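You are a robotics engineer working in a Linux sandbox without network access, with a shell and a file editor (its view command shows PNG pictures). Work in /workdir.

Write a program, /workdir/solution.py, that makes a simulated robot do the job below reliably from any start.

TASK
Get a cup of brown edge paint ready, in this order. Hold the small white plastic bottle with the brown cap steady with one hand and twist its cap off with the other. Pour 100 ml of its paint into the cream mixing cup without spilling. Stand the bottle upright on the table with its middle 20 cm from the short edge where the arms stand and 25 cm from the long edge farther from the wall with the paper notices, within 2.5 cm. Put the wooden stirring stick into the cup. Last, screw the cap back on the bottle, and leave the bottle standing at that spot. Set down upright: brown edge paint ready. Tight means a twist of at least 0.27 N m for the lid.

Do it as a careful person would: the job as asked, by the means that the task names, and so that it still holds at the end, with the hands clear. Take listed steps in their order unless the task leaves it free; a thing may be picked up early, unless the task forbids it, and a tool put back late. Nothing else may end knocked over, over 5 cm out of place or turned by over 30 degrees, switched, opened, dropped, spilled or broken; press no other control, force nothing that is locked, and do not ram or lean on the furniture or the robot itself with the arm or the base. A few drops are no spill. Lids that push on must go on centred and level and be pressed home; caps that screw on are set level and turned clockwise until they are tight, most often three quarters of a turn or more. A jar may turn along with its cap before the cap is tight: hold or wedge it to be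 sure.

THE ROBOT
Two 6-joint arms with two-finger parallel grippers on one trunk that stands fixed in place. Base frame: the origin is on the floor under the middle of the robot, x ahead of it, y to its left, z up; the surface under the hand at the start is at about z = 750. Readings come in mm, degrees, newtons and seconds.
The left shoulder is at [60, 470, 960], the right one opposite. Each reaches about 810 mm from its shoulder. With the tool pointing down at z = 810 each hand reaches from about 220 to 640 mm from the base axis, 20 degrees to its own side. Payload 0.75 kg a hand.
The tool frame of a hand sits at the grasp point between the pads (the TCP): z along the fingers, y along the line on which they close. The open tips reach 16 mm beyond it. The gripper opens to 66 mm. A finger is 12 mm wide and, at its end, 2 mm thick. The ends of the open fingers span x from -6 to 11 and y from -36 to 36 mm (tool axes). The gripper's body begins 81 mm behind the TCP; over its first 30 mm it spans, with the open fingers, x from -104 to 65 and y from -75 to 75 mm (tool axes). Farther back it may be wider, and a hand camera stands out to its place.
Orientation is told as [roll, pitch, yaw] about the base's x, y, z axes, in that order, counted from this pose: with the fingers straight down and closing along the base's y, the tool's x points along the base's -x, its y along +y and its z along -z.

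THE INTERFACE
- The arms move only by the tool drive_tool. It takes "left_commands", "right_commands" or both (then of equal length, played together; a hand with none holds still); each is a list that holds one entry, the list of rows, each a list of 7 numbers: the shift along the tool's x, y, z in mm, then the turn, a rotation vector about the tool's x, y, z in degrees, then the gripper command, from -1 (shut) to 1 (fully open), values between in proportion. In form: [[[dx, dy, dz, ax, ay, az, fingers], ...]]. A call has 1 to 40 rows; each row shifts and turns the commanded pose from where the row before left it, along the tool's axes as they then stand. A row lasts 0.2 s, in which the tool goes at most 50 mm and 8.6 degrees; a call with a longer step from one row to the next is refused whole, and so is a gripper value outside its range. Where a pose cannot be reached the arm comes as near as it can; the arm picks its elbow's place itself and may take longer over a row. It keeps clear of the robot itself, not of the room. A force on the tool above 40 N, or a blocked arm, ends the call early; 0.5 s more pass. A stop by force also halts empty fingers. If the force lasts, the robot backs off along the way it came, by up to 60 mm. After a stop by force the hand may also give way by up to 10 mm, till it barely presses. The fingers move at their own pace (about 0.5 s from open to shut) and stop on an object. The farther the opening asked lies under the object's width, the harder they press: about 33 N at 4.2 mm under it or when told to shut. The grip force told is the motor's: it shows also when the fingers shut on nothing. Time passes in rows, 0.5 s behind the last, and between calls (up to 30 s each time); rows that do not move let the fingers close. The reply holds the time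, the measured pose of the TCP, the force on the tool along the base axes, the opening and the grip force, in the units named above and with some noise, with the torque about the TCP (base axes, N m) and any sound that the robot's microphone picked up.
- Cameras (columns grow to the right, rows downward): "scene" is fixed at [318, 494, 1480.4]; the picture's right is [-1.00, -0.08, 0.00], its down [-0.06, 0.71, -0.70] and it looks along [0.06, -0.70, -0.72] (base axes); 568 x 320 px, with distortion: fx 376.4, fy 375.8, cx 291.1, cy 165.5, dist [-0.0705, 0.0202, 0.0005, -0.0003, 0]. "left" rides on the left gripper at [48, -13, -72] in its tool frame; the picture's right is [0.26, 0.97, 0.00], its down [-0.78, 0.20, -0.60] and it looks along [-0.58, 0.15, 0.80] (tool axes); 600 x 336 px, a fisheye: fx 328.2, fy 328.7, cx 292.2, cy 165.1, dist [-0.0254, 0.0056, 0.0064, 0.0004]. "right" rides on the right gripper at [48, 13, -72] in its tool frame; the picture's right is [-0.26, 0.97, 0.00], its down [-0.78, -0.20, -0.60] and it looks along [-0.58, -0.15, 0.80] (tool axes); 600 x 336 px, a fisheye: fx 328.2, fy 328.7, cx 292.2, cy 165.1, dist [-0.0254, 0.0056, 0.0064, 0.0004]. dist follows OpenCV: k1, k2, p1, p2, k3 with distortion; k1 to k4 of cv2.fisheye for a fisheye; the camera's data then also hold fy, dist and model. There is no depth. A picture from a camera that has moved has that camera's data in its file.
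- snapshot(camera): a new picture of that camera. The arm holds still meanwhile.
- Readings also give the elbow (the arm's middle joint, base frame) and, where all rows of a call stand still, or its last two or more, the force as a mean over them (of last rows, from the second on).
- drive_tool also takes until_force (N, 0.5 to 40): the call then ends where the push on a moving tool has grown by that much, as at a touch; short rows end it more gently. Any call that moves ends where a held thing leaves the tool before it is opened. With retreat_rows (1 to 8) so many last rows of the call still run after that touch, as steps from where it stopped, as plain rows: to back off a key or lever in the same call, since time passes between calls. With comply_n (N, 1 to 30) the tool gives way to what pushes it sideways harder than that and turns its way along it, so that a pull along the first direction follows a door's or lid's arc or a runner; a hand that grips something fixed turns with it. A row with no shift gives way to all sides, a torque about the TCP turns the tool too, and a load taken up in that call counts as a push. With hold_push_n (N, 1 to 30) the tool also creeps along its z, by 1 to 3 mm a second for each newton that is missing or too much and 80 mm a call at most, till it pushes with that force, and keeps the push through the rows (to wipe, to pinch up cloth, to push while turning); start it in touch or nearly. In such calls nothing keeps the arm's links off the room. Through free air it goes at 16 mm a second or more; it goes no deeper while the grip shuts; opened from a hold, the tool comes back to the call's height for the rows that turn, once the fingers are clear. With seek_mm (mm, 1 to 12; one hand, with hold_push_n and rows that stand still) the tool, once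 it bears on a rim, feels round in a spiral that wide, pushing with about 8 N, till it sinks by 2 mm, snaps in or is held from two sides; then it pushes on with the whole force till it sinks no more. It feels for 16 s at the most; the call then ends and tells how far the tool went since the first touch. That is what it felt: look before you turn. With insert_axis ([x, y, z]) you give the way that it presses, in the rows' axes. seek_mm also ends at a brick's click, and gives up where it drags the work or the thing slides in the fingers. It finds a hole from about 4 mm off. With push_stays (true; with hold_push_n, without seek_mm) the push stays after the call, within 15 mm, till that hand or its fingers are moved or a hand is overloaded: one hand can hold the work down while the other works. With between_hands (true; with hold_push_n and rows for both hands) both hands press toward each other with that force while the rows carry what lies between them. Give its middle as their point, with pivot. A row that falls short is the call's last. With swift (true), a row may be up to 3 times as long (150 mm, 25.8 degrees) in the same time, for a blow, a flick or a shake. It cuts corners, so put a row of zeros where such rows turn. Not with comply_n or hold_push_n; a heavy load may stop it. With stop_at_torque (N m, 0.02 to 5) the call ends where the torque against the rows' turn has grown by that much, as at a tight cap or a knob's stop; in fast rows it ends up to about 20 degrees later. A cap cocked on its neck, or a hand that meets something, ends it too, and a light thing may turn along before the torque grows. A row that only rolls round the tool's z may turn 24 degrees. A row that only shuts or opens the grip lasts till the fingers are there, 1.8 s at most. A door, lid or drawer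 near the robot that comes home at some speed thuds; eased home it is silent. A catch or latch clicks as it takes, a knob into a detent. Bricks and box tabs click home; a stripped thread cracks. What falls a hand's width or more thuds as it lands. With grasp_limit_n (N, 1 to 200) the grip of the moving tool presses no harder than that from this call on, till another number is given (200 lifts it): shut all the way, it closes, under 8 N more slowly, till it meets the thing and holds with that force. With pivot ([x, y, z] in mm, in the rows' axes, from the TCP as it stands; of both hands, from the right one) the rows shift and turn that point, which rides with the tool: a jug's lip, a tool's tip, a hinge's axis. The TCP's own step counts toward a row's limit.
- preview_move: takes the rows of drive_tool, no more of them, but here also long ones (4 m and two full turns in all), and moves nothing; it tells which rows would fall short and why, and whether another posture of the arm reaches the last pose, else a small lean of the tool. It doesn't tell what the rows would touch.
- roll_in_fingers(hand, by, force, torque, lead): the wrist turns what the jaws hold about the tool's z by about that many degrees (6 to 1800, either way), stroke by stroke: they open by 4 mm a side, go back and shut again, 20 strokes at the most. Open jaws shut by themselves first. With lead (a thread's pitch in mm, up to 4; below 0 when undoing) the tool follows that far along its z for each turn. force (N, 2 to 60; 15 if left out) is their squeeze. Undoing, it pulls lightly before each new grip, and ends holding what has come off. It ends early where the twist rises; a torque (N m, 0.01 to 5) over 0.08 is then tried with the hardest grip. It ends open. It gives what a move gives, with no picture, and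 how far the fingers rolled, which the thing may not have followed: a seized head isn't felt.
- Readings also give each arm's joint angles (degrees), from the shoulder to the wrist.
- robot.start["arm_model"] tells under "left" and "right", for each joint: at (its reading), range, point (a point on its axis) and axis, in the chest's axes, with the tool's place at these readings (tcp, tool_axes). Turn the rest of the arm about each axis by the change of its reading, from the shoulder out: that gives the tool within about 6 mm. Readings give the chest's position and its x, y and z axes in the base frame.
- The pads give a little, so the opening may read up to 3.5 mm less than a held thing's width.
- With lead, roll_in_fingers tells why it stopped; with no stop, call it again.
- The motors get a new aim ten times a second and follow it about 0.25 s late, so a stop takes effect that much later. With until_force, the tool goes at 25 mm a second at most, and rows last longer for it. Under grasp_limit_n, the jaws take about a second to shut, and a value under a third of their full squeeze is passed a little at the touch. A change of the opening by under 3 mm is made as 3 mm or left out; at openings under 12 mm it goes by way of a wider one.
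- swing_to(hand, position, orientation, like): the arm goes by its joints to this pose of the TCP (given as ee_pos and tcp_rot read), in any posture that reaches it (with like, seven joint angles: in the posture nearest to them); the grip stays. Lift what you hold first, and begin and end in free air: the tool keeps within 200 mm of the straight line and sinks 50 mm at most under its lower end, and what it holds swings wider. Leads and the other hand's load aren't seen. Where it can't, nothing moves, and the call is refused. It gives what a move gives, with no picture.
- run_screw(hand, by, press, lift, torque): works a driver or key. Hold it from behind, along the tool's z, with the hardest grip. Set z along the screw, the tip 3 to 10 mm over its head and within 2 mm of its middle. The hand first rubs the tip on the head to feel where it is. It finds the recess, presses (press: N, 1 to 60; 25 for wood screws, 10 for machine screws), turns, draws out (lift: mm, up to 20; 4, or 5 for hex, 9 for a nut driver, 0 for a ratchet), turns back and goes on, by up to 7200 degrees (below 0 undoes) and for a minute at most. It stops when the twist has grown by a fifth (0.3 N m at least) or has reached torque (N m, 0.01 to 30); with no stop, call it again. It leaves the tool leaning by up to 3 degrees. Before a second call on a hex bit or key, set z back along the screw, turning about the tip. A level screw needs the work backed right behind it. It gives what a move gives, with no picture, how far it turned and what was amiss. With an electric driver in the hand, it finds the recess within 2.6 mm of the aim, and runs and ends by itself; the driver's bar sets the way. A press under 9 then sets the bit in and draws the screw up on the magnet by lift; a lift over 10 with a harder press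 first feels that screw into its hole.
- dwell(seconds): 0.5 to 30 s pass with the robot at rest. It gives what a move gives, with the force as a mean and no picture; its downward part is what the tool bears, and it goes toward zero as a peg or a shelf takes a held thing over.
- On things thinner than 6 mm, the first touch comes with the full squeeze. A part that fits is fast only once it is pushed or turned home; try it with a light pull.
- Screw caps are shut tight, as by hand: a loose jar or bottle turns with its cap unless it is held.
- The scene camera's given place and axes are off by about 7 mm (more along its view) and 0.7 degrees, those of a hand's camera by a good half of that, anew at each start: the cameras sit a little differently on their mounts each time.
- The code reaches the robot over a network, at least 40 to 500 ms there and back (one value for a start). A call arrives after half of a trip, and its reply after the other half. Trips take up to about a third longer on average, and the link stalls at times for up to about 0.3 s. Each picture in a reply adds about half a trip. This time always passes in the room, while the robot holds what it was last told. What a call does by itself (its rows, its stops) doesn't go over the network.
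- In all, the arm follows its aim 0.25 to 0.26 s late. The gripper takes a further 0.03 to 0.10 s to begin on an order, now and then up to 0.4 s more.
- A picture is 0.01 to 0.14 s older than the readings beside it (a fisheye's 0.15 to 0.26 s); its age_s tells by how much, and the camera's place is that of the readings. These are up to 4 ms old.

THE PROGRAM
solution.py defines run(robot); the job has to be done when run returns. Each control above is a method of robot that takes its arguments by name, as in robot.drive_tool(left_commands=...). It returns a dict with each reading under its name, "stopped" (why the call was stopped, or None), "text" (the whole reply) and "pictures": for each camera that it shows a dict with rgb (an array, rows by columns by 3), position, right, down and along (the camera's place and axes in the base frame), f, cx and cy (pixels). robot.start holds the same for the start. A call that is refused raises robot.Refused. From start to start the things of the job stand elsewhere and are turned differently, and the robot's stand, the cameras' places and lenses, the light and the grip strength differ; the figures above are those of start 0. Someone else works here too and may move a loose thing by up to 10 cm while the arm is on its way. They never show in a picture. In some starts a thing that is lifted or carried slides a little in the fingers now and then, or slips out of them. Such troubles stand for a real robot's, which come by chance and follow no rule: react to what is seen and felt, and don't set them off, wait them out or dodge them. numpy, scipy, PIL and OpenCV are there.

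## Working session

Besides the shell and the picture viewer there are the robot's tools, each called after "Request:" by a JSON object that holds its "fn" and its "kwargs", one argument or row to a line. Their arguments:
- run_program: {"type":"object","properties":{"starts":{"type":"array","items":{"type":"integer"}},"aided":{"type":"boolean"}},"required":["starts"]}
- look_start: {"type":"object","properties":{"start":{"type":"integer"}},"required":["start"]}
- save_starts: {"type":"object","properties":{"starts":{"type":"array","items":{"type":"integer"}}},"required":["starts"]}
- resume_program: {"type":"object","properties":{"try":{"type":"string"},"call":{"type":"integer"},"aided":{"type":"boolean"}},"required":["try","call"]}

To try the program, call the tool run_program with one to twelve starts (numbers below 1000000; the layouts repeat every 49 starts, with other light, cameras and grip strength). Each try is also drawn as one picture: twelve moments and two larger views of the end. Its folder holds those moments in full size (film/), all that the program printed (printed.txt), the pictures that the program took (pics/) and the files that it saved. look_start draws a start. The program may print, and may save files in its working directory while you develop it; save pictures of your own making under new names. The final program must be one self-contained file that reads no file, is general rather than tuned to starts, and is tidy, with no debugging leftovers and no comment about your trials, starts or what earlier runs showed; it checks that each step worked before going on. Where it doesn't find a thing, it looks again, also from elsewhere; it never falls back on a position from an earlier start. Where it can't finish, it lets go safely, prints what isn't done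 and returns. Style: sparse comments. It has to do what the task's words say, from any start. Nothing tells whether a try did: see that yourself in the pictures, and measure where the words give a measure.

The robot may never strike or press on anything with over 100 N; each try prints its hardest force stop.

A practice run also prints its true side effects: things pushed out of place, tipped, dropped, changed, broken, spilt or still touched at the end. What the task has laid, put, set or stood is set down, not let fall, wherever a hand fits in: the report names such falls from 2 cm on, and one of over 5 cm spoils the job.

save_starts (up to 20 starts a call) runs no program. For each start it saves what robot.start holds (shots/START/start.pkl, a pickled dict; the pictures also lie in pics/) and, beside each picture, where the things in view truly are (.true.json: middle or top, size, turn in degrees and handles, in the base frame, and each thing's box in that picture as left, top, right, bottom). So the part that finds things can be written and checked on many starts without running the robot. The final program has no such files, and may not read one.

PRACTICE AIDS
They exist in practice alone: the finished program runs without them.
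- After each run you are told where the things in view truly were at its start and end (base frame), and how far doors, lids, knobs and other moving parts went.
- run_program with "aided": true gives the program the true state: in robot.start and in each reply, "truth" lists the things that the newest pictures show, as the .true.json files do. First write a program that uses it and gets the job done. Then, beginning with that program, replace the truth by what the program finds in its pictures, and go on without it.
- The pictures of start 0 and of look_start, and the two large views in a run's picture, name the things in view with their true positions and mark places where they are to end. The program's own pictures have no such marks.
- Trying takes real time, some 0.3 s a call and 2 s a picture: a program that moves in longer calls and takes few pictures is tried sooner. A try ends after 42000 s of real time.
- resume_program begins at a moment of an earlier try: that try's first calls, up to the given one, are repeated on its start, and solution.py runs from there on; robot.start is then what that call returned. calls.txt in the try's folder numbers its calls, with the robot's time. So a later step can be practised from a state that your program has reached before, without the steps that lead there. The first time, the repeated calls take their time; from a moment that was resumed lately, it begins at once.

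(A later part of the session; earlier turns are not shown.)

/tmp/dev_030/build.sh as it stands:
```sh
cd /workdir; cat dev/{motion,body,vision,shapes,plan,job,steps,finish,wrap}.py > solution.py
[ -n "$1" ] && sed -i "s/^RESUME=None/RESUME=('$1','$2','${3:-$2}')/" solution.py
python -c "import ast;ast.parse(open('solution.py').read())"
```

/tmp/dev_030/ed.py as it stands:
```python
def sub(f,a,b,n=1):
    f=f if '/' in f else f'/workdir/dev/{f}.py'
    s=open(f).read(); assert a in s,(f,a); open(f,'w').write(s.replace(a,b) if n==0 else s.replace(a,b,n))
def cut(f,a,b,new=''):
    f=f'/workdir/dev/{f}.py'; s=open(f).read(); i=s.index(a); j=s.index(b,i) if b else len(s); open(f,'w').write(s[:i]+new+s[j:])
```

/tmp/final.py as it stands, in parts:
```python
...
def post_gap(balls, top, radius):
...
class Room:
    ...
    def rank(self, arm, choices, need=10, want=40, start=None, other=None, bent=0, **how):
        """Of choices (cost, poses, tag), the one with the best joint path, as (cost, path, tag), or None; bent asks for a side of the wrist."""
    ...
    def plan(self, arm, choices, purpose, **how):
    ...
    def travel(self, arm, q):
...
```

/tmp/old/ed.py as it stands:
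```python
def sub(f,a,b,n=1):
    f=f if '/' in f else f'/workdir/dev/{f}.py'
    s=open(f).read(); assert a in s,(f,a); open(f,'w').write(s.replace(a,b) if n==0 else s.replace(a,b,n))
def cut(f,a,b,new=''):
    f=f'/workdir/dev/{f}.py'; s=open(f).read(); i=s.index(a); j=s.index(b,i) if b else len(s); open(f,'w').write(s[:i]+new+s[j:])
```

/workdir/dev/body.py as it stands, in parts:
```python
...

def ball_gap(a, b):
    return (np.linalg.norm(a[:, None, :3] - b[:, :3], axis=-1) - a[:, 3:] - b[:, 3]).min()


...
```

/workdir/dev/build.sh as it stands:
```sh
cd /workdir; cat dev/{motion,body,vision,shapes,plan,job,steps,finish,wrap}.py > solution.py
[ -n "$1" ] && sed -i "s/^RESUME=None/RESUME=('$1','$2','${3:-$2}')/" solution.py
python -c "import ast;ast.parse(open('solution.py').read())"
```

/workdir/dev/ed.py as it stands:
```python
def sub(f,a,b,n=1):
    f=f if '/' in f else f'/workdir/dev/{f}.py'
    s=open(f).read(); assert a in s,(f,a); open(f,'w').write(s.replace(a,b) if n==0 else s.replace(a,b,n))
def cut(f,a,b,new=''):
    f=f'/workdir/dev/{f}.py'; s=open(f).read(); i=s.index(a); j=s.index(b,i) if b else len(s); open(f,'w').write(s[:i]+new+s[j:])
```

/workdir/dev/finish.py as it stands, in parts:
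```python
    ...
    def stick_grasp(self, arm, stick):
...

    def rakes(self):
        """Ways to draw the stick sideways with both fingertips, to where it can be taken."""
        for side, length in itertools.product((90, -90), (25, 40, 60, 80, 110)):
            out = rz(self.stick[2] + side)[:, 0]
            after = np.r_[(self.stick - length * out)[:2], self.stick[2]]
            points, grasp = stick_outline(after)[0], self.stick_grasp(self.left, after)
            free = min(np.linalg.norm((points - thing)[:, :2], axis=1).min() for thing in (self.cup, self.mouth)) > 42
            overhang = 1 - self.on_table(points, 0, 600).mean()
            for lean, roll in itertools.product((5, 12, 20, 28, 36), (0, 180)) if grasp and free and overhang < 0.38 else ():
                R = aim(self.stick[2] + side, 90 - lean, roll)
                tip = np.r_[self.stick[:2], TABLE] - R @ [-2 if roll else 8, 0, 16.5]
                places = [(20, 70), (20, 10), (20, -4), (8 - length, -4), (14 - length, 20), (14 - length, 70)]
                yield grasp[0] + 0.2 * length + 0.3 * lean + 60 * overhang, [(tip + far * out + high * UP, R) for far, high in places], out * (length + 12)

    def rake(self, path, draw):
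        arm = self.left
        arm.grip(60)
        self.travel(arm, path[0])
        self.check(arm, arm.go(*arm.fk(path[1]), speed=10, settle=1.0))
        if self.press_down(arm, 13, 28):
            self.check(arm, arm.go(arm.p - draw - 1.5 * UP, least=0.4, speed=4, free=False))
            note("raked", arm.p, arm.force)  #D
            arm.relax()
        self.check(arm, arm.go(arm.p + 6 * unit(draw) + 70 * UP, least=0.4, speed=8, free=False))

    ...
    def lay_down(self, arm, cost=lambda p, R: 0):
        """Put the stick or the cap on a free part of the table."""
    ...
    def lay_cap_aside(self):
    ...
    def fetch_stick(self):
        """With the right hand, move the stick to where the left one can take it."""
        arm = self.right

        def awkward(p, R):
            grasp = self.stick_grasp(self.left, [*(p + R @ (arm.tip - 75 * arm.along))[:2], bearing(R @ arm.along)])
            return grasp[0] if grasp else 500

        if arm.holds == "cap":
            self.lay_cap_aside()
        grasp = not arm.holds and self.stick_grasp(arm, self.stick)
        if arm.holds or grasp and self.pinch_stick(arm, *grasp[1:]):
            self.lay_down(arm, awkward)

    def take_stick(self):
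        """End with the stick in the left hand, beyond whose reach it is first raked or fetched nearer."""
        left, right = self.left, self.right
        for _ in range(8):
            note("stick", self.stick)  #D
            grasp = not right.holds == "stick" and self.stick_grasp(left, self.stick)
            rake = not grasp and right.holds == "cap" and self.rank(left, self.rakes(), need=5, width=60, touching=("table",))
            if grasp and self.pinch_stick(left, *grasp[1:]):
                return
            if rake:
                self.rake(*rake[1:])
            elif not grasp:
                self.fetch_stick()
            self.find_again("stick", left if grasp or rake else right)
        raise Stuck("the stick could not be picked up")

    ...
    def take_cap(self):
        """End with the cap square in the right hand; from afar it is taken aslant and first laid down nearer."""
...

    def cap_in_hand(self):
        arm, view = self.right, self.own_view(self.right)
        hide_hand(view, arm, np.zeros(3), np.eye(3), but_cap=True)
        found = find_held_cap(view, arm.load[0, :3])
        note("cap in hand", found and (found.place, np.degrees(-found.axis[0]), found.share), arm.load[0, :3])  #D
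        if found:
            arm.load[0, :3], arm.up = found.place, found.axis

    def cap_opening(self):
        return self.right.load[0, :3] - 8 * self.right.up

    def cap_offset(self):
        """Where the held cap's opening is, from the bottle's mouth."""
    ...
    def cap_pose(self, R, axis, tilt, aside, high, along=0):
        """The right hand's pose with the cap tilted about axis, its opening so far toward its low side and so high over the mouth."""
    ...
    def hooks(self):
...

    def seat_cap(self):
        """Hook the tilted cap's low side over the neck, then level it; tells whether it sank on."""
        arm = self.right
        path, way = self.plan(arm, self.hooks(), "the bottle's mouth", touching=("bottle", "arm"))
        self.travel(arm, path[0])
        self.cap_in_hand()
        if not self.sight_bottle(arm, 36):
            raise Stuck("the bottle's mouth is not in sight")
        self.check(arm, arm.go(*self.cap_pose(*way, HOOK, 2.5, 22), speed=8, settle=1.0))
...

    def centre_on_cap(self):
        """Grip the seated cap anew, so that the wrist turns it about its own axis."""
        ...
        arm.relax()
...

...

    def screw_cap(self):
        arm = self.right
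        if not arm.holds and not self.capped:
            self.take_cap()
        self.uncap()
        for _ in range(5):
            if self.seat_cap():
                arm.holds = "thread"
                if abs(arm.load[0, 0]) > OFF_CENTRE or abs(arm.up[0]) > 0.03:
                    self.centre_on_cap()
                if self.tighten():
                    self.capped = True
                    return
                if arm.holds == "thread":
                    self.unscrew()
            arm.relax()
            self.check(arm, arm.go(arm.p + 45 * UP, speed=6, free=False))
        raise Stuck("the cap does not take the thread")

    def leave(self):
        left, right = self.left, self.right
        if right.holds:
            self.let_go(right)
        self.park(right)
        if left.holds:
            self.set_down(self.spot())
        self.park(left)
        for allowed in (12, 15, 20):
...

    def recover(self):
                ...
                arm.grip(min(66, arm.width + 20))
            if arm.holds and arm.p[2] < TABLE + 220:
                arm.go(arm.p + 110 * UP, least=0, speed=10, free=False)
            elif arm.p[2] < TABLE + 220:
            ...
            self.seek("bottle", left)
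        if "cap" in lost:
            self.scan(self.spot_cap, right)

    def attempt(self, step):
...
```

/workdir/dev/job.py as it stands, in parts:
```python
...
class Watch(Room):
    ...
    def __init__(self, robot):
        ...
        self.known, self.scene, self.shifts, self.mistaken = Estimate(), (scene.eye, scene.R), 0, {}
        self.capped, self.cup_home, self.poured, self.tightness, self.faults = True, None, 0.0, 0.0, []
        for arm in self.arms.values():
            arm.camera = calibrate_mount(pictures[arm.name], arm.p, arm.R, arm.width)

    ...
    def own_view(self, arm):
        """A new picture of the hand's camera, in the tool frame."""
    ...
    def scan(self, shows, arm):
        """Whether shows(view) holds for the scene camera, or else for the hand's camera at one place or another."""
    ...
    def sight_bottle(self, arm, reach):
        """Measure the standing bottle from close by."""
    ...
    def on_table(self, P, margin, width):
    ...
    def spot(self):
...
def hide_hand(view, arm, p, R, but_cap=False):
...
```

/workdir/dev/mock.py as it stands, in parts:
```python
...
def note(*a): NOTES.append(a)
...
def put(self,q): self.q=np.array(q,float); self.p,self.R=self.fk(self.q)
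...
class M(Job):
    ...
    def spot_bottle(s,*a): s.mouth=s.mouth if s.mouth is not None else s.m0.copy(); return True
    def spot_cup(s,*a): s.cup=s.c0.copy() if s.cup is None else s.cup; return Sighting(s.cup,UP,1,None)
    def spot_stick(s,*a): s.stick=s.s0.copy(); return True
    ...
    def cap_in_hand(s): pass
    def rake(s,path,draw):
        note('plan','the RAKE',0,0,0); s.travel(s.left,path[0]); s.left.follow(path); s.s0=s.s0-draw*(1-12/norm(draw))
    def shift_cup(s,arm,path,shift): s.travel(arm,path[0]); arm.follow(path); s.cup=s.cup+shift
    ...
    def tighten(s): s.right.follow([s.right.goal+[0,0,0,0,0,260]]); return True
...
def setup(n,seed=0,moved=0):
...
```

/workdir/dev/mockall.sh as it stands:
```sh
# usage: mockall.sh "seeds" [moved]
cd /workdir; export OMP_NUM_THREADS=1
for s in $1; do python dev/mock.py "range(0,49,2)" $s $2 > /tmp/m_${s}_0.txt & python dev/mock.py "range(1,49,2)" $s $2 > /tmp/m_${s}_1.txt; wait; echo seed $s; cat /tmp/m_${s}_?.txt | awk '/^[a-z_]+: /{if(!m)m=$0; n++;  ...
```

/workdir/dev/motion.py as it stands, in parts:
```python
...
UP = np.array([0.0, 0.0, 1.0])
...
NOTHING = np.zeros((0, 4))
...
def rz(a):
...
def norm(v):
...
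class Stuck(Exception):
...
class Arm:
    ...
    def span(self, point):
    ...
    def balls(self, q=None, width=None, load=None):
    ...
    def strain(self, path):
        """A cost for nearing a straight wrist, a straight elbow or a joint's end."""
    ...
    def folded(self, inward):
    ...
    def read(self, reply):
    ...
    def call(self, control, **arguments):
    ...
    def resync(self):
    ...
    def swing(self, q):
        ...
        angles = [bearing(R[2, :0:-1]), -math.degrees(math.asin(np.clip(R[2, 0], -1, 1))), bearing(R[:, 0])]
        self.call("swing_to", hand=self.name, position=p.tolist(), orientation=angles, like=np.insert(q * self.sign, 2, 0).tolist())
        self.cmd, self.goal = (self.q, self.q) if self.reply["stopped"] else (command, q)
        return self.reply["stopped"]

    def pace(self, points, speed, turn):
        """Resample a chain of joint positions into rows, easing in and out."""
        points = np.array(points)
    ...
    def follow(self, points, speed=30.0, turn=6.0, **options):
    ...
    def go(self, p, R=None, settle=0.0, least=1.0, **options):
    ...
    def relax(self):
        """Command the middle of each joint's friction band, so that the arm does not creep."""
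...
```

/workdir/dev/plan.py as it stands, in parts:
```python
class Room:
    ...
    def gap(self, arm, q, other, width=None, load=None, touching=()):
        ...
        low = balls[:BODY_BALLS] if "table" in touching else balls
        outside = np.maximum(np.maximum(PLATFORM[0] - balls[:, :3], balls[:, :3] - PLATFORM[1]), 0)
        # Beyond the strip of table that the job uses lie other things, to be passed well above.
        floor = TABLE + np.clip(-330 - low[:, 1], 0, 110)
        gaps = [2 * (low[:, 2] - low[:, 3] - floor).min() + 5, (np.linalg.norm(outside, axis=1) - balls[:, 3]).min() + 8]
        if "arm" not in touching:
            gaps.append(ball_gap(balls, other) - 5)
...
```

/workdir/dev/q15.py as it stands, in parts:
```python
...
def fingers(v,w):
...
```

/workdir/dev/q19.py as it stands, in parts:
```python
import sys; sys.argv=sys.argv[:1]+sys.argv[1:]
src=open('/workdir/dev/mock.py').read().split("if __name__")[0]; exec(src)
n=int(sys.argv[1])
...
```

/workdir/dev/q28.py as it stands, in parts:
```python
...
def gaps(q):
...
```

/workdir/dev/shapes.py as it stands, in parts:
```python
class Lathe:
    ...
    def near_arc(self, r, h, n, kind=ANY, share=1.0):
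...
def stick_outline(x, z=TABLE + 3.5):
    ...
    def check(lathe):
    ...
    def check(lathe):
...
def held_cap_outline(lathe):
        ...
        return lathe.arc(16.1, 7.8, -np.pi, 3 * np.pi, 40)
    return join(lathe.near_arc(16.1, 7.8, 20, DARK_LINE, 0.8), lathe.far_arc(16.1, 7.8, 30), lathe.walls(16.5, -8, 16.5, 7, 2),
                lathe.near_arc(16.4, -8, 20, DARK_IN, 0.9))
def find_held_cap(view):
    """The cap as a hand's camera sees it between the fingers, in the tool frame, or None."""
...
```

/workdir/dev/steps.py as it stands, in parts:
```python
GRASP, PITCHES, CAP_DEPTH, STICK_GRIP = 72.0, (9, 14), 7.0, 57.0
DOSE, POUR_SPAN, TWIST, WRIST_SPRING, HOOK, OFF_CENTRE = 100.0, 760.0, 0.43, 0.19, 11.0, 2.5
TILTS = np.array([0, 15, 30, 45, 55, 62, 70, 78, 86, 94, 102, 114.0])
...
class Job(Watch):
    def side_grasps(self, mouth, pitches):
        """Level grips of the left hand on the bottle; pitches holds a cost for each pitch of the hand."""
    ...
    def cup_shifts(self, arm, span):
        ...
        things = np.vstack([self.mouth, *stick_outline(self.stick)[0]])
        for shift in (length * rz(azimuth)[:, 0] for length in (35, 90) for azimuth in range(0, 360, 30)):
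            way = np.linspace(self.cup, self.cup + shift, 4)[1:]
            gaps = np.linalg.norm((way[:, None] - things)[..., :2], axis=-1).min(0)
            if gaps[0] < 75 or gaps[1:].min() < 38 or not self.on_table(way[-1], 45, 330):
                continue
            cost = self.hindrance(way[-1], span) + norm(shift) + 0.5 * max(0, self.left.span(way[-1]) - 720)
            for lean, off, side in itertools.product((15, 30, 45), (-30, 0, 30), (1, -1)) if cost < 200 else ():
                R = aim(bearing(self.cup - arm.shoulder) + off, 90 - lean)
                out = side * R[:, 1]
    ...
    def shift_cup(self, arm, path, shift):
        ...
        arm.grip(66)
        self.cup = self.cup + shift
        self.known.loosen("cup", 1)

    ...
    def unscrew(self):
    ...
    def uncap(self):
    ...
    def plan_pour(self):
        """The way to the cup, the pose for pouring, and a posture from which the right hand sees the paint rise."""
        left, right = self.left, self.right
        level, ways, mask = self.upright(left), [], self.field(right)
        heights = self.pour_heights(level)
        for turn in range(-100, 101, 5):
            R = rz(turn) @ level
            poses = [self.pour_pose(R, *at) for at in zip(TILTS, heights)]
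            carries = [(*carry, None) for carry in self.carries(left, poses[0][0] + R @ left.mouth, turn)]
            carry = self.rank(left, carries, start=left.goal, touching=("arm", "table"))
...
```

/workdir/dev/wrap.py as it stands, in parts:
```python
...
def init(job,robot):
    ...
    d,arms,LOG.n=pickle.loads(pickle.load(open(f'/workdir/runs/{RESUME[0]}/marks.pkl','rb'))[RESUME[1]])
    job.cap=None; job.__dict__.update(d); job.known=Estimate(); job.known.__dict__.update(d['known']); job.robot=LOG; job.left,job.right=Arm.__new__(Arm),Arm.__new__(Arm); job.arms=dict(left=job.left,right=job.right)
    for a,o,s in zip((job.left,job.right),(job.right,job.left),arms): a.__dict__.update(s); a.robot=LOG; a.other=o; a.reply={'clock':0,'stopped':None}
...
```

```bash
cd /workdir; python - <<'E'
import sys; sys.path.insert(0,'dev')
from ed import *
sub('plan','''        outside = np.maximum(np.maximum(PLATFORM[0] - balls[:, :3], balls[:, :3] - PLATFORM[1]), 0)
''','')
sub('plan','''        gaps = [2 * (low[:, 2] - low[:, 3] - floor).min() + 5, (np.linalg.norm(outside, axis=1) - balls[:, 3]).min() + 8]
''','''        gaps = [2 * (low[:, 2] - low[:, 3] - floor).min() + 5, platform_gap(balls)]
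        if gaps[1] < 60:
            # The robot keeps its own distance from the platform, going by its readings.
            gaps.append(platform_gap(arm.balls(q - arm.offset, width, NOTHING)) - 9)
''')
sub('body','''def ball_gap(a, b):''','''def platform_gap(balls):
    outside = np.maximum(np.maximum(PLATFORM[0] - balls[:, :3], balls[:, :3] - PLATFORM[1]), 0)
    return (np.linalg.norm(outside, axis=1) - balls[:, 3]).min()


def ball_gap(a, b):''')
sub('motion','''        self.call("swing_to", hand=self.name, position=p.tolist(), orientation=angles, like=np.insert(q * self.sign, 2, 0).tolist())
''','''        try:
            self.call("swing_to", hand=self.name, position=p.tolist(), orientation=angles, like=np.insert(q * self.sign, 2, 0).tolist())
        except self.robot.Refused as refusal:
            self.resync()
            return str(refusal)
''')
sub('shapes','''lathe.near_arc(16.1, 7.8, 20, DARK_LINE, 0.8)''','''lathe.near_arc(16.2, 7.45, 20, DARK_LINE, 0.8)''')
cut('finish','''    def cap_in_hand(self):''','''    def cap_opening(self):''','''    def cap_askew(self):
        """Measure how the cap lies in the right hand, and tell whether it has slid or tipped there."""
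        arm, view = self.right, self.own_view(self.right)
        if arm.width < 28:
            raise Stuck("the cap has slipped out of the hand")
        hide_hand(view, arm, np.zeros(3), np.eye(3), but_cap=True)
        found = find_held_cap(view)
        note("cap in hand", found and (found.place, np.degrees(-found.axis[0]), found.share), arm.load[0, :3])  #D
        if found:
            arm.load[0, :3], arm.up = found.place, found.axis if abs(found.axis[0]) > 0.045 else -UP
        return abs(arm.load[0, 0]) > OFF_CENTRE or abs(arm.up[0]) > 0.07

''')
cut('finish','''    def seat_cap(self):''','''    def centre_on_cap(self):''','''    def seat_cap(self, way):
        """Hook the tilted cap's low side over the neck, then level it; tells whether it sank on and stayed put in the fingers."""
        arm, up = self.right, self.right.up
        if not self.sight_bottle(arm, 36):
            raise Stuck("the bottle's mouth is not in sight")
        self.check(arm, arm.go(*self.cap_pose(*way, HOOK, 2.5, 22), speed=8, settle=1.0))
        self.sight_bottle(arm, 6)
        self.check(arm, arm.go(*self.cap_pose(*way, HOOK, 2.5, 8), speed=4, settle=0.7))
        for at in ((HOOK, 2.5, -3), (HOOK, -2, -4.5, 2.5), (HOOK, -3.5, -5.5, -2.5), (HOOK, -5, -6), (0, -4, -7.5), (0, 0, -14)):
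            self.check(arm, arm.go(*self.cap_pose(*way, *at), speed=2, turn=1.5, free=False))
            note("hook", self.cap_offset(), arm.force.round())  #D
        self.cap_askew()
        return self.cap_offset()[2] < -4.5 and norm(arm.up - up) < 0.15

''')
cut('finish','''    def screw_cap(self):''','''    def leave(self):''','''    def screw_cap(self):
        arm, regrips = self.right, 0
        for _ in range(8):
            if arm.holds == "cap" and regrips < REGRIPS and self.cap_askew():
                regrips += 1
                self.lay_cap_aside()
            if not arm.holds and not self.capped:
                self.take_cap()
            self.uncap()
            path, way = self.plan(arm, self.hooks(), "the bottle's mouth", touching=("bottle", "arm"))
            self.travel(arm, path[0])
            if self.cap_askew() and regrips < REGRIPS:
                continue
            if self.seat_cap(way):
                arm.holds = "thread"
                if abs(arm.load[0, 0]) > OFF_CENTRE or abs(arm.up[0]) > 0.07:
                    self.centre_on_cap()
                if self.tighten():
                    self.capped = True
                    return
                if arm.holds == "thread":
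                    self.unscrew()
            arm.relax()
            self.check(arm, arm.go(arm.p + 45 * UP, speed=6, free=False))
        raise Stuck("the cap does not take the thread")

''')
sub('steps','''HOOK, OFF_CENTRE = 100.0, 760.0, 0.43, 0.19, 11.0, 2.5''','''HOOK, OFF_CENTRE, REGRIPS = 100.0, 760.0, 0.43, 0.19, 11.0, 3.0, 3''')
E
grep -n "def sub" -A12 dev/ed.py; grep -n "def cut" -A8 dev/ed.py; grep -n "cap_in_hand" dev/*.py
```

```text
1:def sub(f,a,b,n=1):
2-    f=f if '/' in f else f'/workdir/dev/{f}.py'
3-    s=open(f).read(); assert a in s,(f,a); open(f,'w').write(s.replace(a,b) if n==0 else s.replace(a,b,n))
4-def cut(f,a,b,new=''):
5-    f=f'/workdir/dev/{f}.py'; s=open(f).read(); i=s.index(a); j=s.index(b,i) if b else len(s); open(f,'w').write(s[:i]+new+s[j:])
4:def cut(f,a,b,new=''):
5-    f=f'/workdir/dev/{f}.py'; s=open(f).read(); i=s.index(a); j=s.index(b,i) if b else len(s); open(f,'w').write(s[:i]+new+s[j:])
dev/mock.py:34:    def cap_in_hand(s): pass
dev/q25.py:11:    # pairs of consecutive right snapshots = cap_in_hand followed by sight_bottle
```

```bash
cd /workdir; python - <<'E'
import sys; sys.path.insert(0,'dev')
from ed import *
sub('finish','''        left, right = self.left, self.right
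        lost = [arm.holds for arm in (left, right) if arm.width < 6]
        for arm in (right, left):
            arm.relax()
            if arm.width < 6:
                arm.holds, arm.load = None, NOTHING
''','''        left, right, lost = self.left, self.right, []
        at_mouth = self.mouth is not None and norm(right.p - self.mouth) < 40
        for arm in (right, left):
            arm.relax()
            if arm.width < (28 if arm.holds in ("cap", "thread") else 6):
                lost.append(arm.holds)
                arm.holds, arm.load = None, NOTHING
''')
sub('finish','''            if arm.holds and arm.p[2] < TABLE + 220:
''','''            if platform_gap(arm.balls()) < 25:
                arm.go(arm.p + [25, 0, 12], least=0, speed=6, free=False)
            if arm.holds and arm.p[2] < TABLE + 220:
''')
sub('finish','''        if "cap" in lost:
            self.scan(self.spot_cap, right)
''','''        if "cap" in lost or "thread" in lost:
            self.capped = not self.scan(self.spot_cap, right) and at_mouth
''')
sub('mock','def cap_in_hand(s): pass','def cap_askew(s): return False')
E
time bash dev/mockall.sh "0 1 2"; cat /tmp/m_0_?.txt | grep -E "RAKE|FETCH" | cut -c1-220
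```

```text
seed 0
13 FAIL put_stick_in: gave up [ 400. -140.] [514.  28.] [ 400. -140.] 6 | P:24,21/40(285, 210, 20) CARRY:24/24 << 4 put_stick_in: the stick could not be picked up
seed 1
13 FAIL put_stick_in: gave up [ 400. -140.] [507.  31.] [ 400. -140.] 5 | P:25,20/40(300, 210, 12) CARRY:27/24 << 4 put_stick_in: the stick could not be picked up
seed 2
13 FAIL put_stick_in: gave up [ 400. -140.] [515.  28.] [ 400. -140.] 5 | P:25,21/40(285, 210, 20) CARRY:25/24 << 4 put_stick_in: the stick could not be picked up
4  7 | CARRY:8/40 bottle:90/19 P:28,16/40(330, 210, 8) CARRY:73/16 RAKE:0/0 bottle:104/6
12  9 | CUP right 93 [30. 17.] CARRY:7/40 bottle:81/27 P:26,19/40(330, 210, 12) CARRY:56/23 RAKE:0/0 bottle:88/12
24  6 | CARRY:7/40 P:29,24/40(300, 210, 16) CARRY:30/25 RAKE:0/0
36  5 | P:24,22/40(315, 210, 14) CARRY:39/25 RAKE:0/0
44  6 | P:35,23/40(285, 210, 20) CARRY:24/24 RAKE:0/0
15  9 | CUP left 90 [18. 30.] bottle:79/19 P:29,14/40(330, 210, 6) CARRY:73/34 RAKE:0/0 bottle:83/14
21  6 | CARRY:7/40 P:28,27/40(300, 210, 18) CARRY:22/25 RAKE:0/0
real	7m8.719s
user	13m29.252s
sys	0m7.059s
```

```bash
cd /workdir; cat > dev/q29.py <<'E'
__name__='x'; exec(open('/workdir/dev/mock.py').read())
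for n in range(49):
    j=setup(n); j.spot_bottle(); j.spot_cup(); j.spot_stick(); j.mouth=j.spot(); j.left.goal=j.left.folded(10); put(j.left,j.left.goal); j.right.goal=j.right.folded(10); put(j.right,j.right.goal)
    if j.stick[0]>345: continue
    g=j.stick_grasp(j.left,j.stick); gr=j.stick_grasp(j.right,j.stick); r=j.rank(j.left,j.rakes(),need=5,width=60,touching=("table",))
    print(n,j.stick.round(),j.mouth[:2].round(),'left',g and (round(g[0]),g[2]),'right',gr and (round(gr[0]),gr[2]),'rake',r and (round(r[0]),r[2].round()),flush=True)
E
python dev/q29.py
```

```text
0 [256.  54.  70.] [400. -90.] left (16, (180, 0, 30)) right None rake (35, array([-35.,  13.,   0.]))
2 [254. 102. -39.] [400. -40.] left (32, (180, 0, 15)) right (33, (180, 0, 15)) rake (86, array([-23., -29.,   0.]))
3 [280.  51. -69.] [ 400. -140.] left (45, (0, 0, 0)) right (9, (180, 0, 15)) rake (42, array([-49., -19.,   0.]))
4 [286. 100.  19.] [400. -40.] left None right None rake (79, array([ 30., -87.,   0.]))
5 [ 279.   87. -144.] [400. -90.] left (9, (0, 0, 30)) right None rake (37, array([-22.,  30.,   0.]))
6 [280.  69. -45.] [400. -90.] left (20, (180, 0, 0)) right (14, (180, 0, 0)) rake (42, array([-37., -37.,   0.]))
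7 [345.  10. 158.] [400. -90.] left (22, (180, 0, 15)) right (13, (180, 0, 15)) rake (49, array([-19., -48.,   0.]))
12 [249. -85. -73.] [400. -90.] left None right (27, (180, 0, 45)) rake (108, array([-50., -15.,   0.]))
13 [ 250. -113.  -88.] [ 400. -140.] left None right None rake None
14 [240.  23.  75.] [400. -90.] left (40, (180, 0, 45)) right None rake (52, array([-50.,  13.,   0.]))
15 [ 266.   78. -140.] [400. -90.] left (30, (0, 0, 45)) right None rake (69, array([ 24., -28.,   0.]))
16 [323.  89. -82.] [400. -90.] left (8, (0, 0, 15)) right (9, (180, 0, 15)) rake (22, array([37.,  5.,  0.]))
17 [261.  78.  49.] [400. -90.] left (9, (180, 0, 30)) right None rake (44, array([-28.,  24.,   0.]))
19 [245.   1. -65.] [400. -40.] left (66, (180, 180, 0)) right (30, (180, 0, 15)) rake (117, array([-34., -16.,   0.]))
20 [299.  -2.  38.] [450. -40.] left (25, (180, 0, 0)) right (26, (180, 0, 0)) rake (32, array([-23.,  29.,   0.]))
22 [338.  65.  11.] [450. -90.] left (11, (180, 0, 15)) right (16, (0, 0, 0)) rake (22, array([  7., -36.,   0.]))
23 [ 311.  -13. -118.] [450. -90.] left (17, (0, 0, 0)) right (18, (180, 0, 0)) rake (44, array([ 33., -17.,   0.]))
25 [314. -23. 125.] [ 400. -140.] left (27, (180, 0, 0)) right (29, (180, 0, 0)) rake (73, array([30., 21.,  0.]))
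26 [255. -45.  25.] [ 400. -140.] left (11, (180, 0, 30)) right (12, (180, 0, 15)) rake None
27 [329.   9. -40.] [400. -90.] left (21, (0, 0, 15)) right (24, (0, 0, 15)) rake (34, array([-24., -28.,   0.]))
28 [283. -12. 178.] [400. -90.] left (37, (0, 0, 0)) right (36, (0, 0, 0)) rake (61, array([  -4., -122.,    0.]))
30 [283.  56. 160.] [400. -90.] left (12, (0, 0, 15)) right (18, (0, 0, 0)) rake (36, array([-13., -35.,   0.]))
31 [299. 156. -13.] [400. -40.] left (10, (180, 0, 30)) right None rake (23, array([ -8., -36.,   0.]))
32 [245.  24.  46.] [400. -90.] left (9, (180, 0, 30)) right (39, (180, 0, 0)) rake (79, array([-27.,  26.,   0.]))
34 [ 238.   95. -111.] [400. -90.] left (28, (0, 0, 45)) right None rake (49, array([-35.,  13.,   0.]))
36 [ 296. -141.   51.] [ 450. -140.] left None right (33, (0, 0, 0)) rake (105, array([ 29., -23.,   0.]))
38 [324. 109. -73.] [400. -40.] left (9, (0, 0, 15)) right (37, (180, 0, 15)) rake (18, array([-35., -11.,   0.]))
39 [277.  -9.  46.] [ 400. -140.] left (9, (180, 0, 30)) right (16, (180, 0, 0)) rake (41, array([ 27., -26.,   0.]))
40 [ 327.   40. -153.] [450. -40.] left (12, (180, 0, 0)) right (19, (180, 0, 0)) rake (30, array([ 17., -33.,   0.]))
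42 [ 338.  111. -164.] [400. -90.] left (10, (0, 0, 15)) right (38, (180, 0, 15)) rake (22, array([ 10., -36.,   0.]))
44 [249. -67. 110.] [400. -90.] left None right (21, (0, 0, 45)) rake (80, array([-68., -25.,   0.]))
47 [293.  44. -85.] [ 400. -140.] left (17, (180, 0, 0)) right (8, (180, 0, 30)) rake (30, array([-37.,  -3.,   0.]))
```

```bash
cd /workdir; python - <<'E'
import sys; sys.path.insert(0,'dev')
from ed import *
sub('finish','''    def rakes(self):
        """Ways to draw the stick sideways with both fingertips, to where it can be taken."""''','''    def rakes(self, takers):
        """Ways to draw the stick sideways with both fingertips, to where one of those arms can take it."""''')
sub('finish','''            points, grasp = stick_outline(after)[0], self.stick_grasp(self.left, after)
''','''            points, grasp = stick_outline(after)[0], next(filter(None, (self.stick_grasp(arm, after) for arm in takers)), None)
''')
sub('finish','''    def rake(self, path, draw):
        arm = self.left
''','''    def rake(self, arm, path, draw):
''')
sub('finish','''            self.lay_down(arm, awkward)
''','''            self.lay_down(arm, awkward)
        elif not grasp:
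            self.rake(arm, *self.plan(arm, self.rakes([self.left, arm]), "the stick", need=5, width=60, touching=("table",)))
''')
sub('finish','''self.rank(left, self.rakes(), need=5''','''self.rank(left, self.rakes([left]), need=5''')
sub('finish','''self.rake(*rake[1:])''','''self.rake(left, *rake[1:])''')
sub('mock','''    def rake(s,path,draw):
        note('plan','the RAKE',0,0,0); s.travel(s.left,path[0]); s.left.follow(path);''','''    def rake(s,arm,path,draw):
        note('plan','the RAKE'+arm.name[0],0,0,0); s.travel(arm,path[0]); arm.follow(path);''')
E
export OMP_NUM_THREADS=1; for s in 0 1 2 3; do python dev/mock.py "[13,36,12,44,4]" $s & python dev/mock.py "[24,15,21,19,14]" $s; wait; done | cut -c1-250
```

```text
24  5 | CARRY:7/40 P:29,24/40(300, 210, 16) CARRY:30/25 RAKEl:0/0
13  5 | P:24,21/40(285, 210, 20) CARRY:24/24 stick:66/11 RAKEr:0/0
36  5 | P:24,22/40(315, 210, 14) CARRY:39/25 RAKEl:0/0
15  8 | CUP left 90 [18. 30.] bottle:79/19 P:29,14/40(330, 210, 6) CARRY:73/34 RAKEl:0/0 bottle:83/14
12  7 | CUP right 93 [30. 17.] CARRY:7/40 bottle:81/27 P:26,19/40(330, 210, 12) CARRY:56/23 RAKEl:0/0 bottle:88/12
21  5 | CARRY:7/40 P:28,27/40(300, 210, 18) CARRY:22/25 RAKEl:0/0
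44  5 | P:35,23/40(285, 210, 20) CARRY:24/24 RAKEl:0/0
19  8 | CUP left 93 [30. 17.] CARRY:8/40 bottle:76/31 P:38,31/40(315, 250, 18) CARRY:54/25 bottle:96/12
4  7 | CARRY:8/40 bottle:90/19 P:28,16/40(330, 210, 8) CARRY:73/16 RAKEl:0/0 bottle:104/6
14  5 | P:25,24/40(315, 210, 16) CARRY:36/25 bottle:61/25
24  6 | CARRY:7/40 P:29,24/40(300, 210, 16) CARRY:32/25 RAKEl:0/0
13  6 | P:25,20/40(300, 210, 12) CARRY:27/24 stick:90/8 RAKEr:0/0
36  5 | P:25,23/40(300, 210, 16) CARRY:42/24
15  8 | CARRY:8/40 bottle:90/20 P:42,18/40(330, 210, 10) CARRY:75/13 bottle:105/9
21  5 | CARRY:7/40 P:27,24/36(270, 210, 18) CARRY:24/24 RAKEl:0/0
12  10 | CUP left 97 [30. 17.] CARRY:7/40 bottle:84/26 P:29,15/40(330, 210, 8) CARRY:68/15 FETCH:0/0 bottle:103/7
19  6 | CARRY:8/40 bottle:86/26 P:52,38/40(315, 340, 6) CARRY:85/25 bottle:109/8
44  5 | P:41,21/40(285, 210, 18) CARRY:23/25 RAKEl:0/0
14  5 | P:25,22/40(315, 210, 14) CARRY:34/25
4  6 | CARRY:8/40 bottle:86/18 P:24,16/40(330, 210, 8) CARRY:69/15 bottle:97/10
13  5 | P:25,21/40(285, 210, 20) CARRY:25/24 stick:62/9 RAKEr:0/0
24  5 | CARRY:7/40 P:26,24/40(300, 210, 16) CARRY:30/24 RAKEl:0/0
36  6 | P:25,23/40(300, 210, 16) CARRY:44/24 FETCH:0/0
15  7 | CUP left 96 [30. 17.] bottle:85/19 P:25,14/40(330, 210, 6) CARRY:74/10 bottle:95/8
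21  6 | CARRY:7/40 P:28,23/39(270, 210, 20) CARRY:24/24 RAKEl:0/0
12  9 | CUP left 120 [90.  0.] P:24,22/40(315, 210, 14) CARRY:30/25 FETCH:0/0
19  9 | CUP right 96 [30. 17.] CARRY:8/40 bottle:80/28 P:39,34/40(315, 250, 18) CARRY:66/18 bottle:102/7
44  7 | CARRY:8/40 P:29,24/40(285, 210, 20) CARRY:24/24 place:130/31 FETCH:0/0
14  5 | P:25,23/40(315, 210, 16) CARRY:38/25 bottle:66/22
4  7 | CUP left 92 [35.  0.] bottle:76/22 P:23,17/40(315, 210, 10) CARRY:62/17 bottle:87/12
24  5 | CARRY:7/40 P:28,24/40(300, 210, 16) CARRY:29/25 RAKEl:0/0
13  6 | P:24,20/40(300, 210, 12) CARRY:24/24 stick:74/8 RAKEr:0/0
36  5 | P:25,23/40(315, 210, 14) CARRY:46/24
15  8 | CUP left 87 [30. 17.] bottle:67/28 P:25,16/40(330, 210, 6) CARRY:65/12 bottle:78/17
21  5 | CARRY:7/40 P:27,24/39(270, 210, 20) CARRY:24/24 RAKEl:0/0
12  8 | CUP left 91 [30. 17.] CARRY:7/40 bottle:76/35 P:25,23/40(330, 210, 16) CARRY:48/25 RAKEl:0/0 bottle:82/16
44  5 | P:28,23/40(285, 210, 20) CARRY:23/25 RAKEl:0/0
19  8 | CUP right 98 [30. 17.] CARRY:8/40 bottle:80/35 P:42,35/40(315, 300, 12) CARRY:70/15 bottle:106/6
4  7 | CUP left 89 [30. 17.] bottle:70/26 P:24,18/40(315, 210, 10) CARRY:59/18 bottle:80/15
14  5 | P:25,22/40(315, 210, 14) CARRY:40/25 bottle:66/21
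```

```bash
cd /workdir; python - <<'E'
import sys; sys.path.insert(0,'dev')
from ed import *
sub('steps','''        for shift in (length * rz(azimuth)[:, 0] for length in (35, 90) for azimuth in range(0, 360, 30)):
''','''        most = math.inf if self.hindrance(self.cup, span) > 150 else 45
        for shift in (length * rz(azimuth)[:, 0] for length in (35, 43, 90) for azimuth in range(0, 360, 30)):
''')
sub('steps','''            if gaps[0] < 75 or gaps[1:].min() < 38 or not self.on_table(way[-1], 45, 330):
                continue
            cost = self.hindrance(way[-1], span) + norm(shift) + 0.5 * max(0, self.left.span(way[-1]) - 720)
            for lean, off, side in itertools.product((15, 30, 45), (-30, 0, 30), (1, -1)) if cost < 200 else ():
''','''            astray = norm(self.cup_shifted + shift)
            if astray > most or gaps[0] < 75 or gaps[1:].min() < 38 or not self.on_table(way[-1], 45, 330):
                continue
            hindrance = self.hindrance(way[-1], span)
            cost = hindrance + 2 * astray + 0.5 * max(0, self.left.span(way[-1]) - 720)
            for lean, off, side in itertools.product((15, 30, 45), (-30, 0, 30), (1, -1)) if hindrance < 150 else ():
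''')
sub('steps','''        self.cup = self.cup + shift
''','''        self.cup, self.cup_shifted = self.cup + shift, self.cup_shifted + shift
''')
sub('job','''        self.capped, self.cup_home, self.poured, self.tightness, self.faults = True, None, 0.0, 0.0, []
''','''        self.capped, self.cup_home, self.cup_shifted = True, None, np.zeros(3)
        self.poured, self.tightness, self.faults = 0.0, 0.0, []
''')
sub('wrap','job.cap=None;','job.cap=None; job.cup_shifted=np.zeros(3);')
E
export OMP_NUM_THREADS=1; for s in 0 1 2 3 4 5 6 7; do python dev/mock.py "[12,4]" $s & python dev/mock.py "[15,19]" $s; wait; done | cut -c1-250 | sort -n -s -k1,1
```

```text
4  7 | CARRY:8/40 bottle:90/19 P:28,16/40(330, 210, 8) CARRY:73/16 RAKEl:0/0 bottle:104/6
4  6 | CARRY:8/40 bottle:86/18 P:24,16/40(330, 210, 8) CARRY:69/15 bottle:97/10
4  8 | CUP left 127 [35.  0.] bottle:76/22 P:23,17/40(315, 210, 10) CARRY:62/17 bottle:87/12
4  8 | CUP left 124 [30. 17.] bottle:70/26 P:24,18/40(315, 210, 10) CARRY:59/18 bottle:80/15
4  8 | CUP left 125 [30. 17.] bottle:80/18 P:24,20/40(315, 210, 12) CARRY:64/16 bottle:86/12
4  6 | CARRY:8/40 bottle:90/18 P:24,16/40(330, 210, 8) CARRY:75/14 RAKEl:0/0 bottle:104/6
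4  8 | CARRY:8/40 bottle:86/18 P:28,20/40(330, 210, 10) CARRY:60/22 RAKEl:0/0 bottle:97/9
4  9 | CUP left 121 [30. 17.] bottle:68/24 P:24,20/40(300, 210, 12) CARRY:57/18 bottle:78/16
12  9 | CUP right 128 [30. 17.] CARRY:7/40 bottle:81/27 P:26,19/40(330, 210, 12) CARRY:56/23 RAKEl:0/0 bottle:88/12
12  11 | CUP left 132 [30. 17.] CARRY:7/40 bottle:84/26 P:29,15/40(330, 210, 8) CARRY:68/15 FETCH:0/0 bottle:103/7
12  10 | CUP left 145 [37. 21.] bottle:85/24 P:29,19/40(330, 210, 10) CARRY:63/19 FETCH:0/0 bottle:100/7
12  9 | CUP left 126 [30. 17.] CARRY:7/40 bottle:76/35 P:25,23/40(330, 210, 16) CARRY:48/25 RAKEl:0/0 bottle:82/16
12  9 | CUP left 125 [18. 30.] bottle:77/31 P:29,21/40(330, 210, 14) CARRY:49/24 RAKEl:0/0 bottle:82/17
12  10 | CUP left 128 [30. 17.] CARRY:7/40 bottle:80/30 P:25,18/40(330, 210, 10) CARRY:57/22 FETCH:0/0 bottle:96/11
12  9 | CUP left 125 [30. 17.] bottle:81/28 P:24,23/40(330, 210, 16) CARRY:49/24 RAKEl:0/0 bottle:83/15
12  8 | CUP left 121 [30. 17.] bottle:68/32 P:24,26/40(330, 210, 18) CARRY:44/25 RAKEl:0/0 bottle:74/19
15  10 | CUP left 125 [18. 30.] bottle:79/19 P:29,14/40(330, 210, 6) CARRY:73/34 RAKEl:0/0 bottle:83/14
15  8 | CARRY:8/40 bottle:90/20 P:42,18/40(330, 210, 10) CARRY:75/13 bottle:105/9
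15  9 | CUP left 131 [30. 17.] bottle:85/19 P:25,14/40(330, 210, 6) CARRY:74/10 bottle:95/8
15  9 | CUP left 122 [30. 17.] bottle:67/28 P:25,16/40(330, 210, 6) CARRY:65/12 bottle:78/17
15  5 | bottle:95/13 P:29,16/40(330, 210, 8) CARRY:78/10 bottle:102/13
15  5 | bottle:96/13 P:33,16/40(330, 210, 8) CARRY:81/7 bottle:105/8
15  9 | CUP left 128 [18. 30.] bottle:89/13 P:37,14/40(315, 210, 6) CARRY:82/27 RAKEl:0/0 bottle:88/11
15  6 | bottle:95/13 P:36,14/40(330, 210, 6) CARRY:83/5 bottle:101/11
19  10 | CUP left 128 [30. 17.] CARRY:8/40 bottle:76/31 P:38,31/40(315, 250, 18) CARRY:54/25 bottle:96/12
19  7 | CARRY:8/40 bottle:86/26 P:52,38/40(315, 340, 6) CARRY:85/25 bottle:109/8
19  10 | CUP right 131 [30. 17.] CARRY:8/40 bottle:80/28 P:39,34/40(315, 250, 18) CARRY:66/18 bottle:102/7
19  10 | CUP right 133 [30. 17.] CARRY:8/40 bottle:80/35 P:42,35/40(315, 300, 12) CARRY:70/15 bottle:106/6
19  6 | CARRY:8/40 bottle:87/33 P:51,31/40(330, 250, 14) CARRY:64/18 bottle:107/9
19  10 | CUP left 130 [18. 30.] CARRY:8/40 bottle:75/32 P:46,38/40(315, 300, 14) CARRY:57/24 bottle:99/10
19  7 | CARRY:8/40 bottle:87/25 P:51,40/40(315, 340, 6) CARRY:77/28 bottle:106/10
19  7 | CARRY:9/40 bottle:89/30 P:52,41/40(300, 400, 6) CARRY:86/26 bottle:112/7
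```

```bash
cd /workdir; cat > dev/q30.py <<'E'
__name__='x'; exec(open('/workdir/dev/mock.py').read())
for n in (4,15,19):
    j=setup(n); j.spot_bottle(); j.spot_cup(); j.spot_stick(); j.mouth=j.spot(); j.left.goal=j.left.folded(10); put(j.left,j.left.goal); j.right.goal=j.right.folded(10); put(j.right,j.right.goal)
    for pitch in (9,14):
        b=j.rank(j.left,j.side_grasps(j.spot(),{pitch:0}),need=4,bent=-1,width=66,load=NOTHING,touching=("bottle","arm"))
        if not b: print(n,pitch,None); continue
        for q in b[1]:
            B=j.left.balls(q,66,NOTHING); out=np.maximum(np.maximum(PLATFORM[0]-B[:,:3],B[:,:3]-PLATFORM[1]),0); g=np.linalg.norm(out,axis=1)-B[:,3]
            print(n,pitch,round(b[0]),q.round(),'platform',round(platform_gap(B)),g.argmin(),'cup',round(post_gap(B,j.cup,35)),'table',round((B[:,2]-B[:,3]-750).min()),'strain',round(j.left.strain([q])))
E
python dev/q30.py
```

```text
4 9 None
4 14 48 [-81.  44.  98. -78. -63.  39.] platform 25 23 cup 44 table 54 strain 0
4 14 48 [-76.  48.  92. -75. -60.  39.] platform 16 24 cup 26 table 36 strain 0
4 14 48 [-73.  51.  87. -74. -58.  41.] platform 15 0 cup 15 table 27 strain 0
4 14 48 [-71.  53.  83. -73. -56.  43.] platform 30 0 cup 7 table 27 strain 0
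15 9 None
15 14 52 [-82.  50.  82. -84. -63.  49.] platform 25 23 cup 43 table 54 strain 0
15 14 52 [-78.  55.  76. -82. -60.  50.] platform 16 24 cup 28 table 36 strain 0
15 14 52 [-75.  59.  71. -81. -58.  52.] platform 15 0 cup 18 table 27 strain 0
15 14 52 [-73.  61.  65. -82. -55.  55.] platform 30 0 cup 7 table 27 strain 3
19 9 None
19 14 None
```

```bash
cd /workdir; bash dev/build.sh
```

```text
(no output)
```

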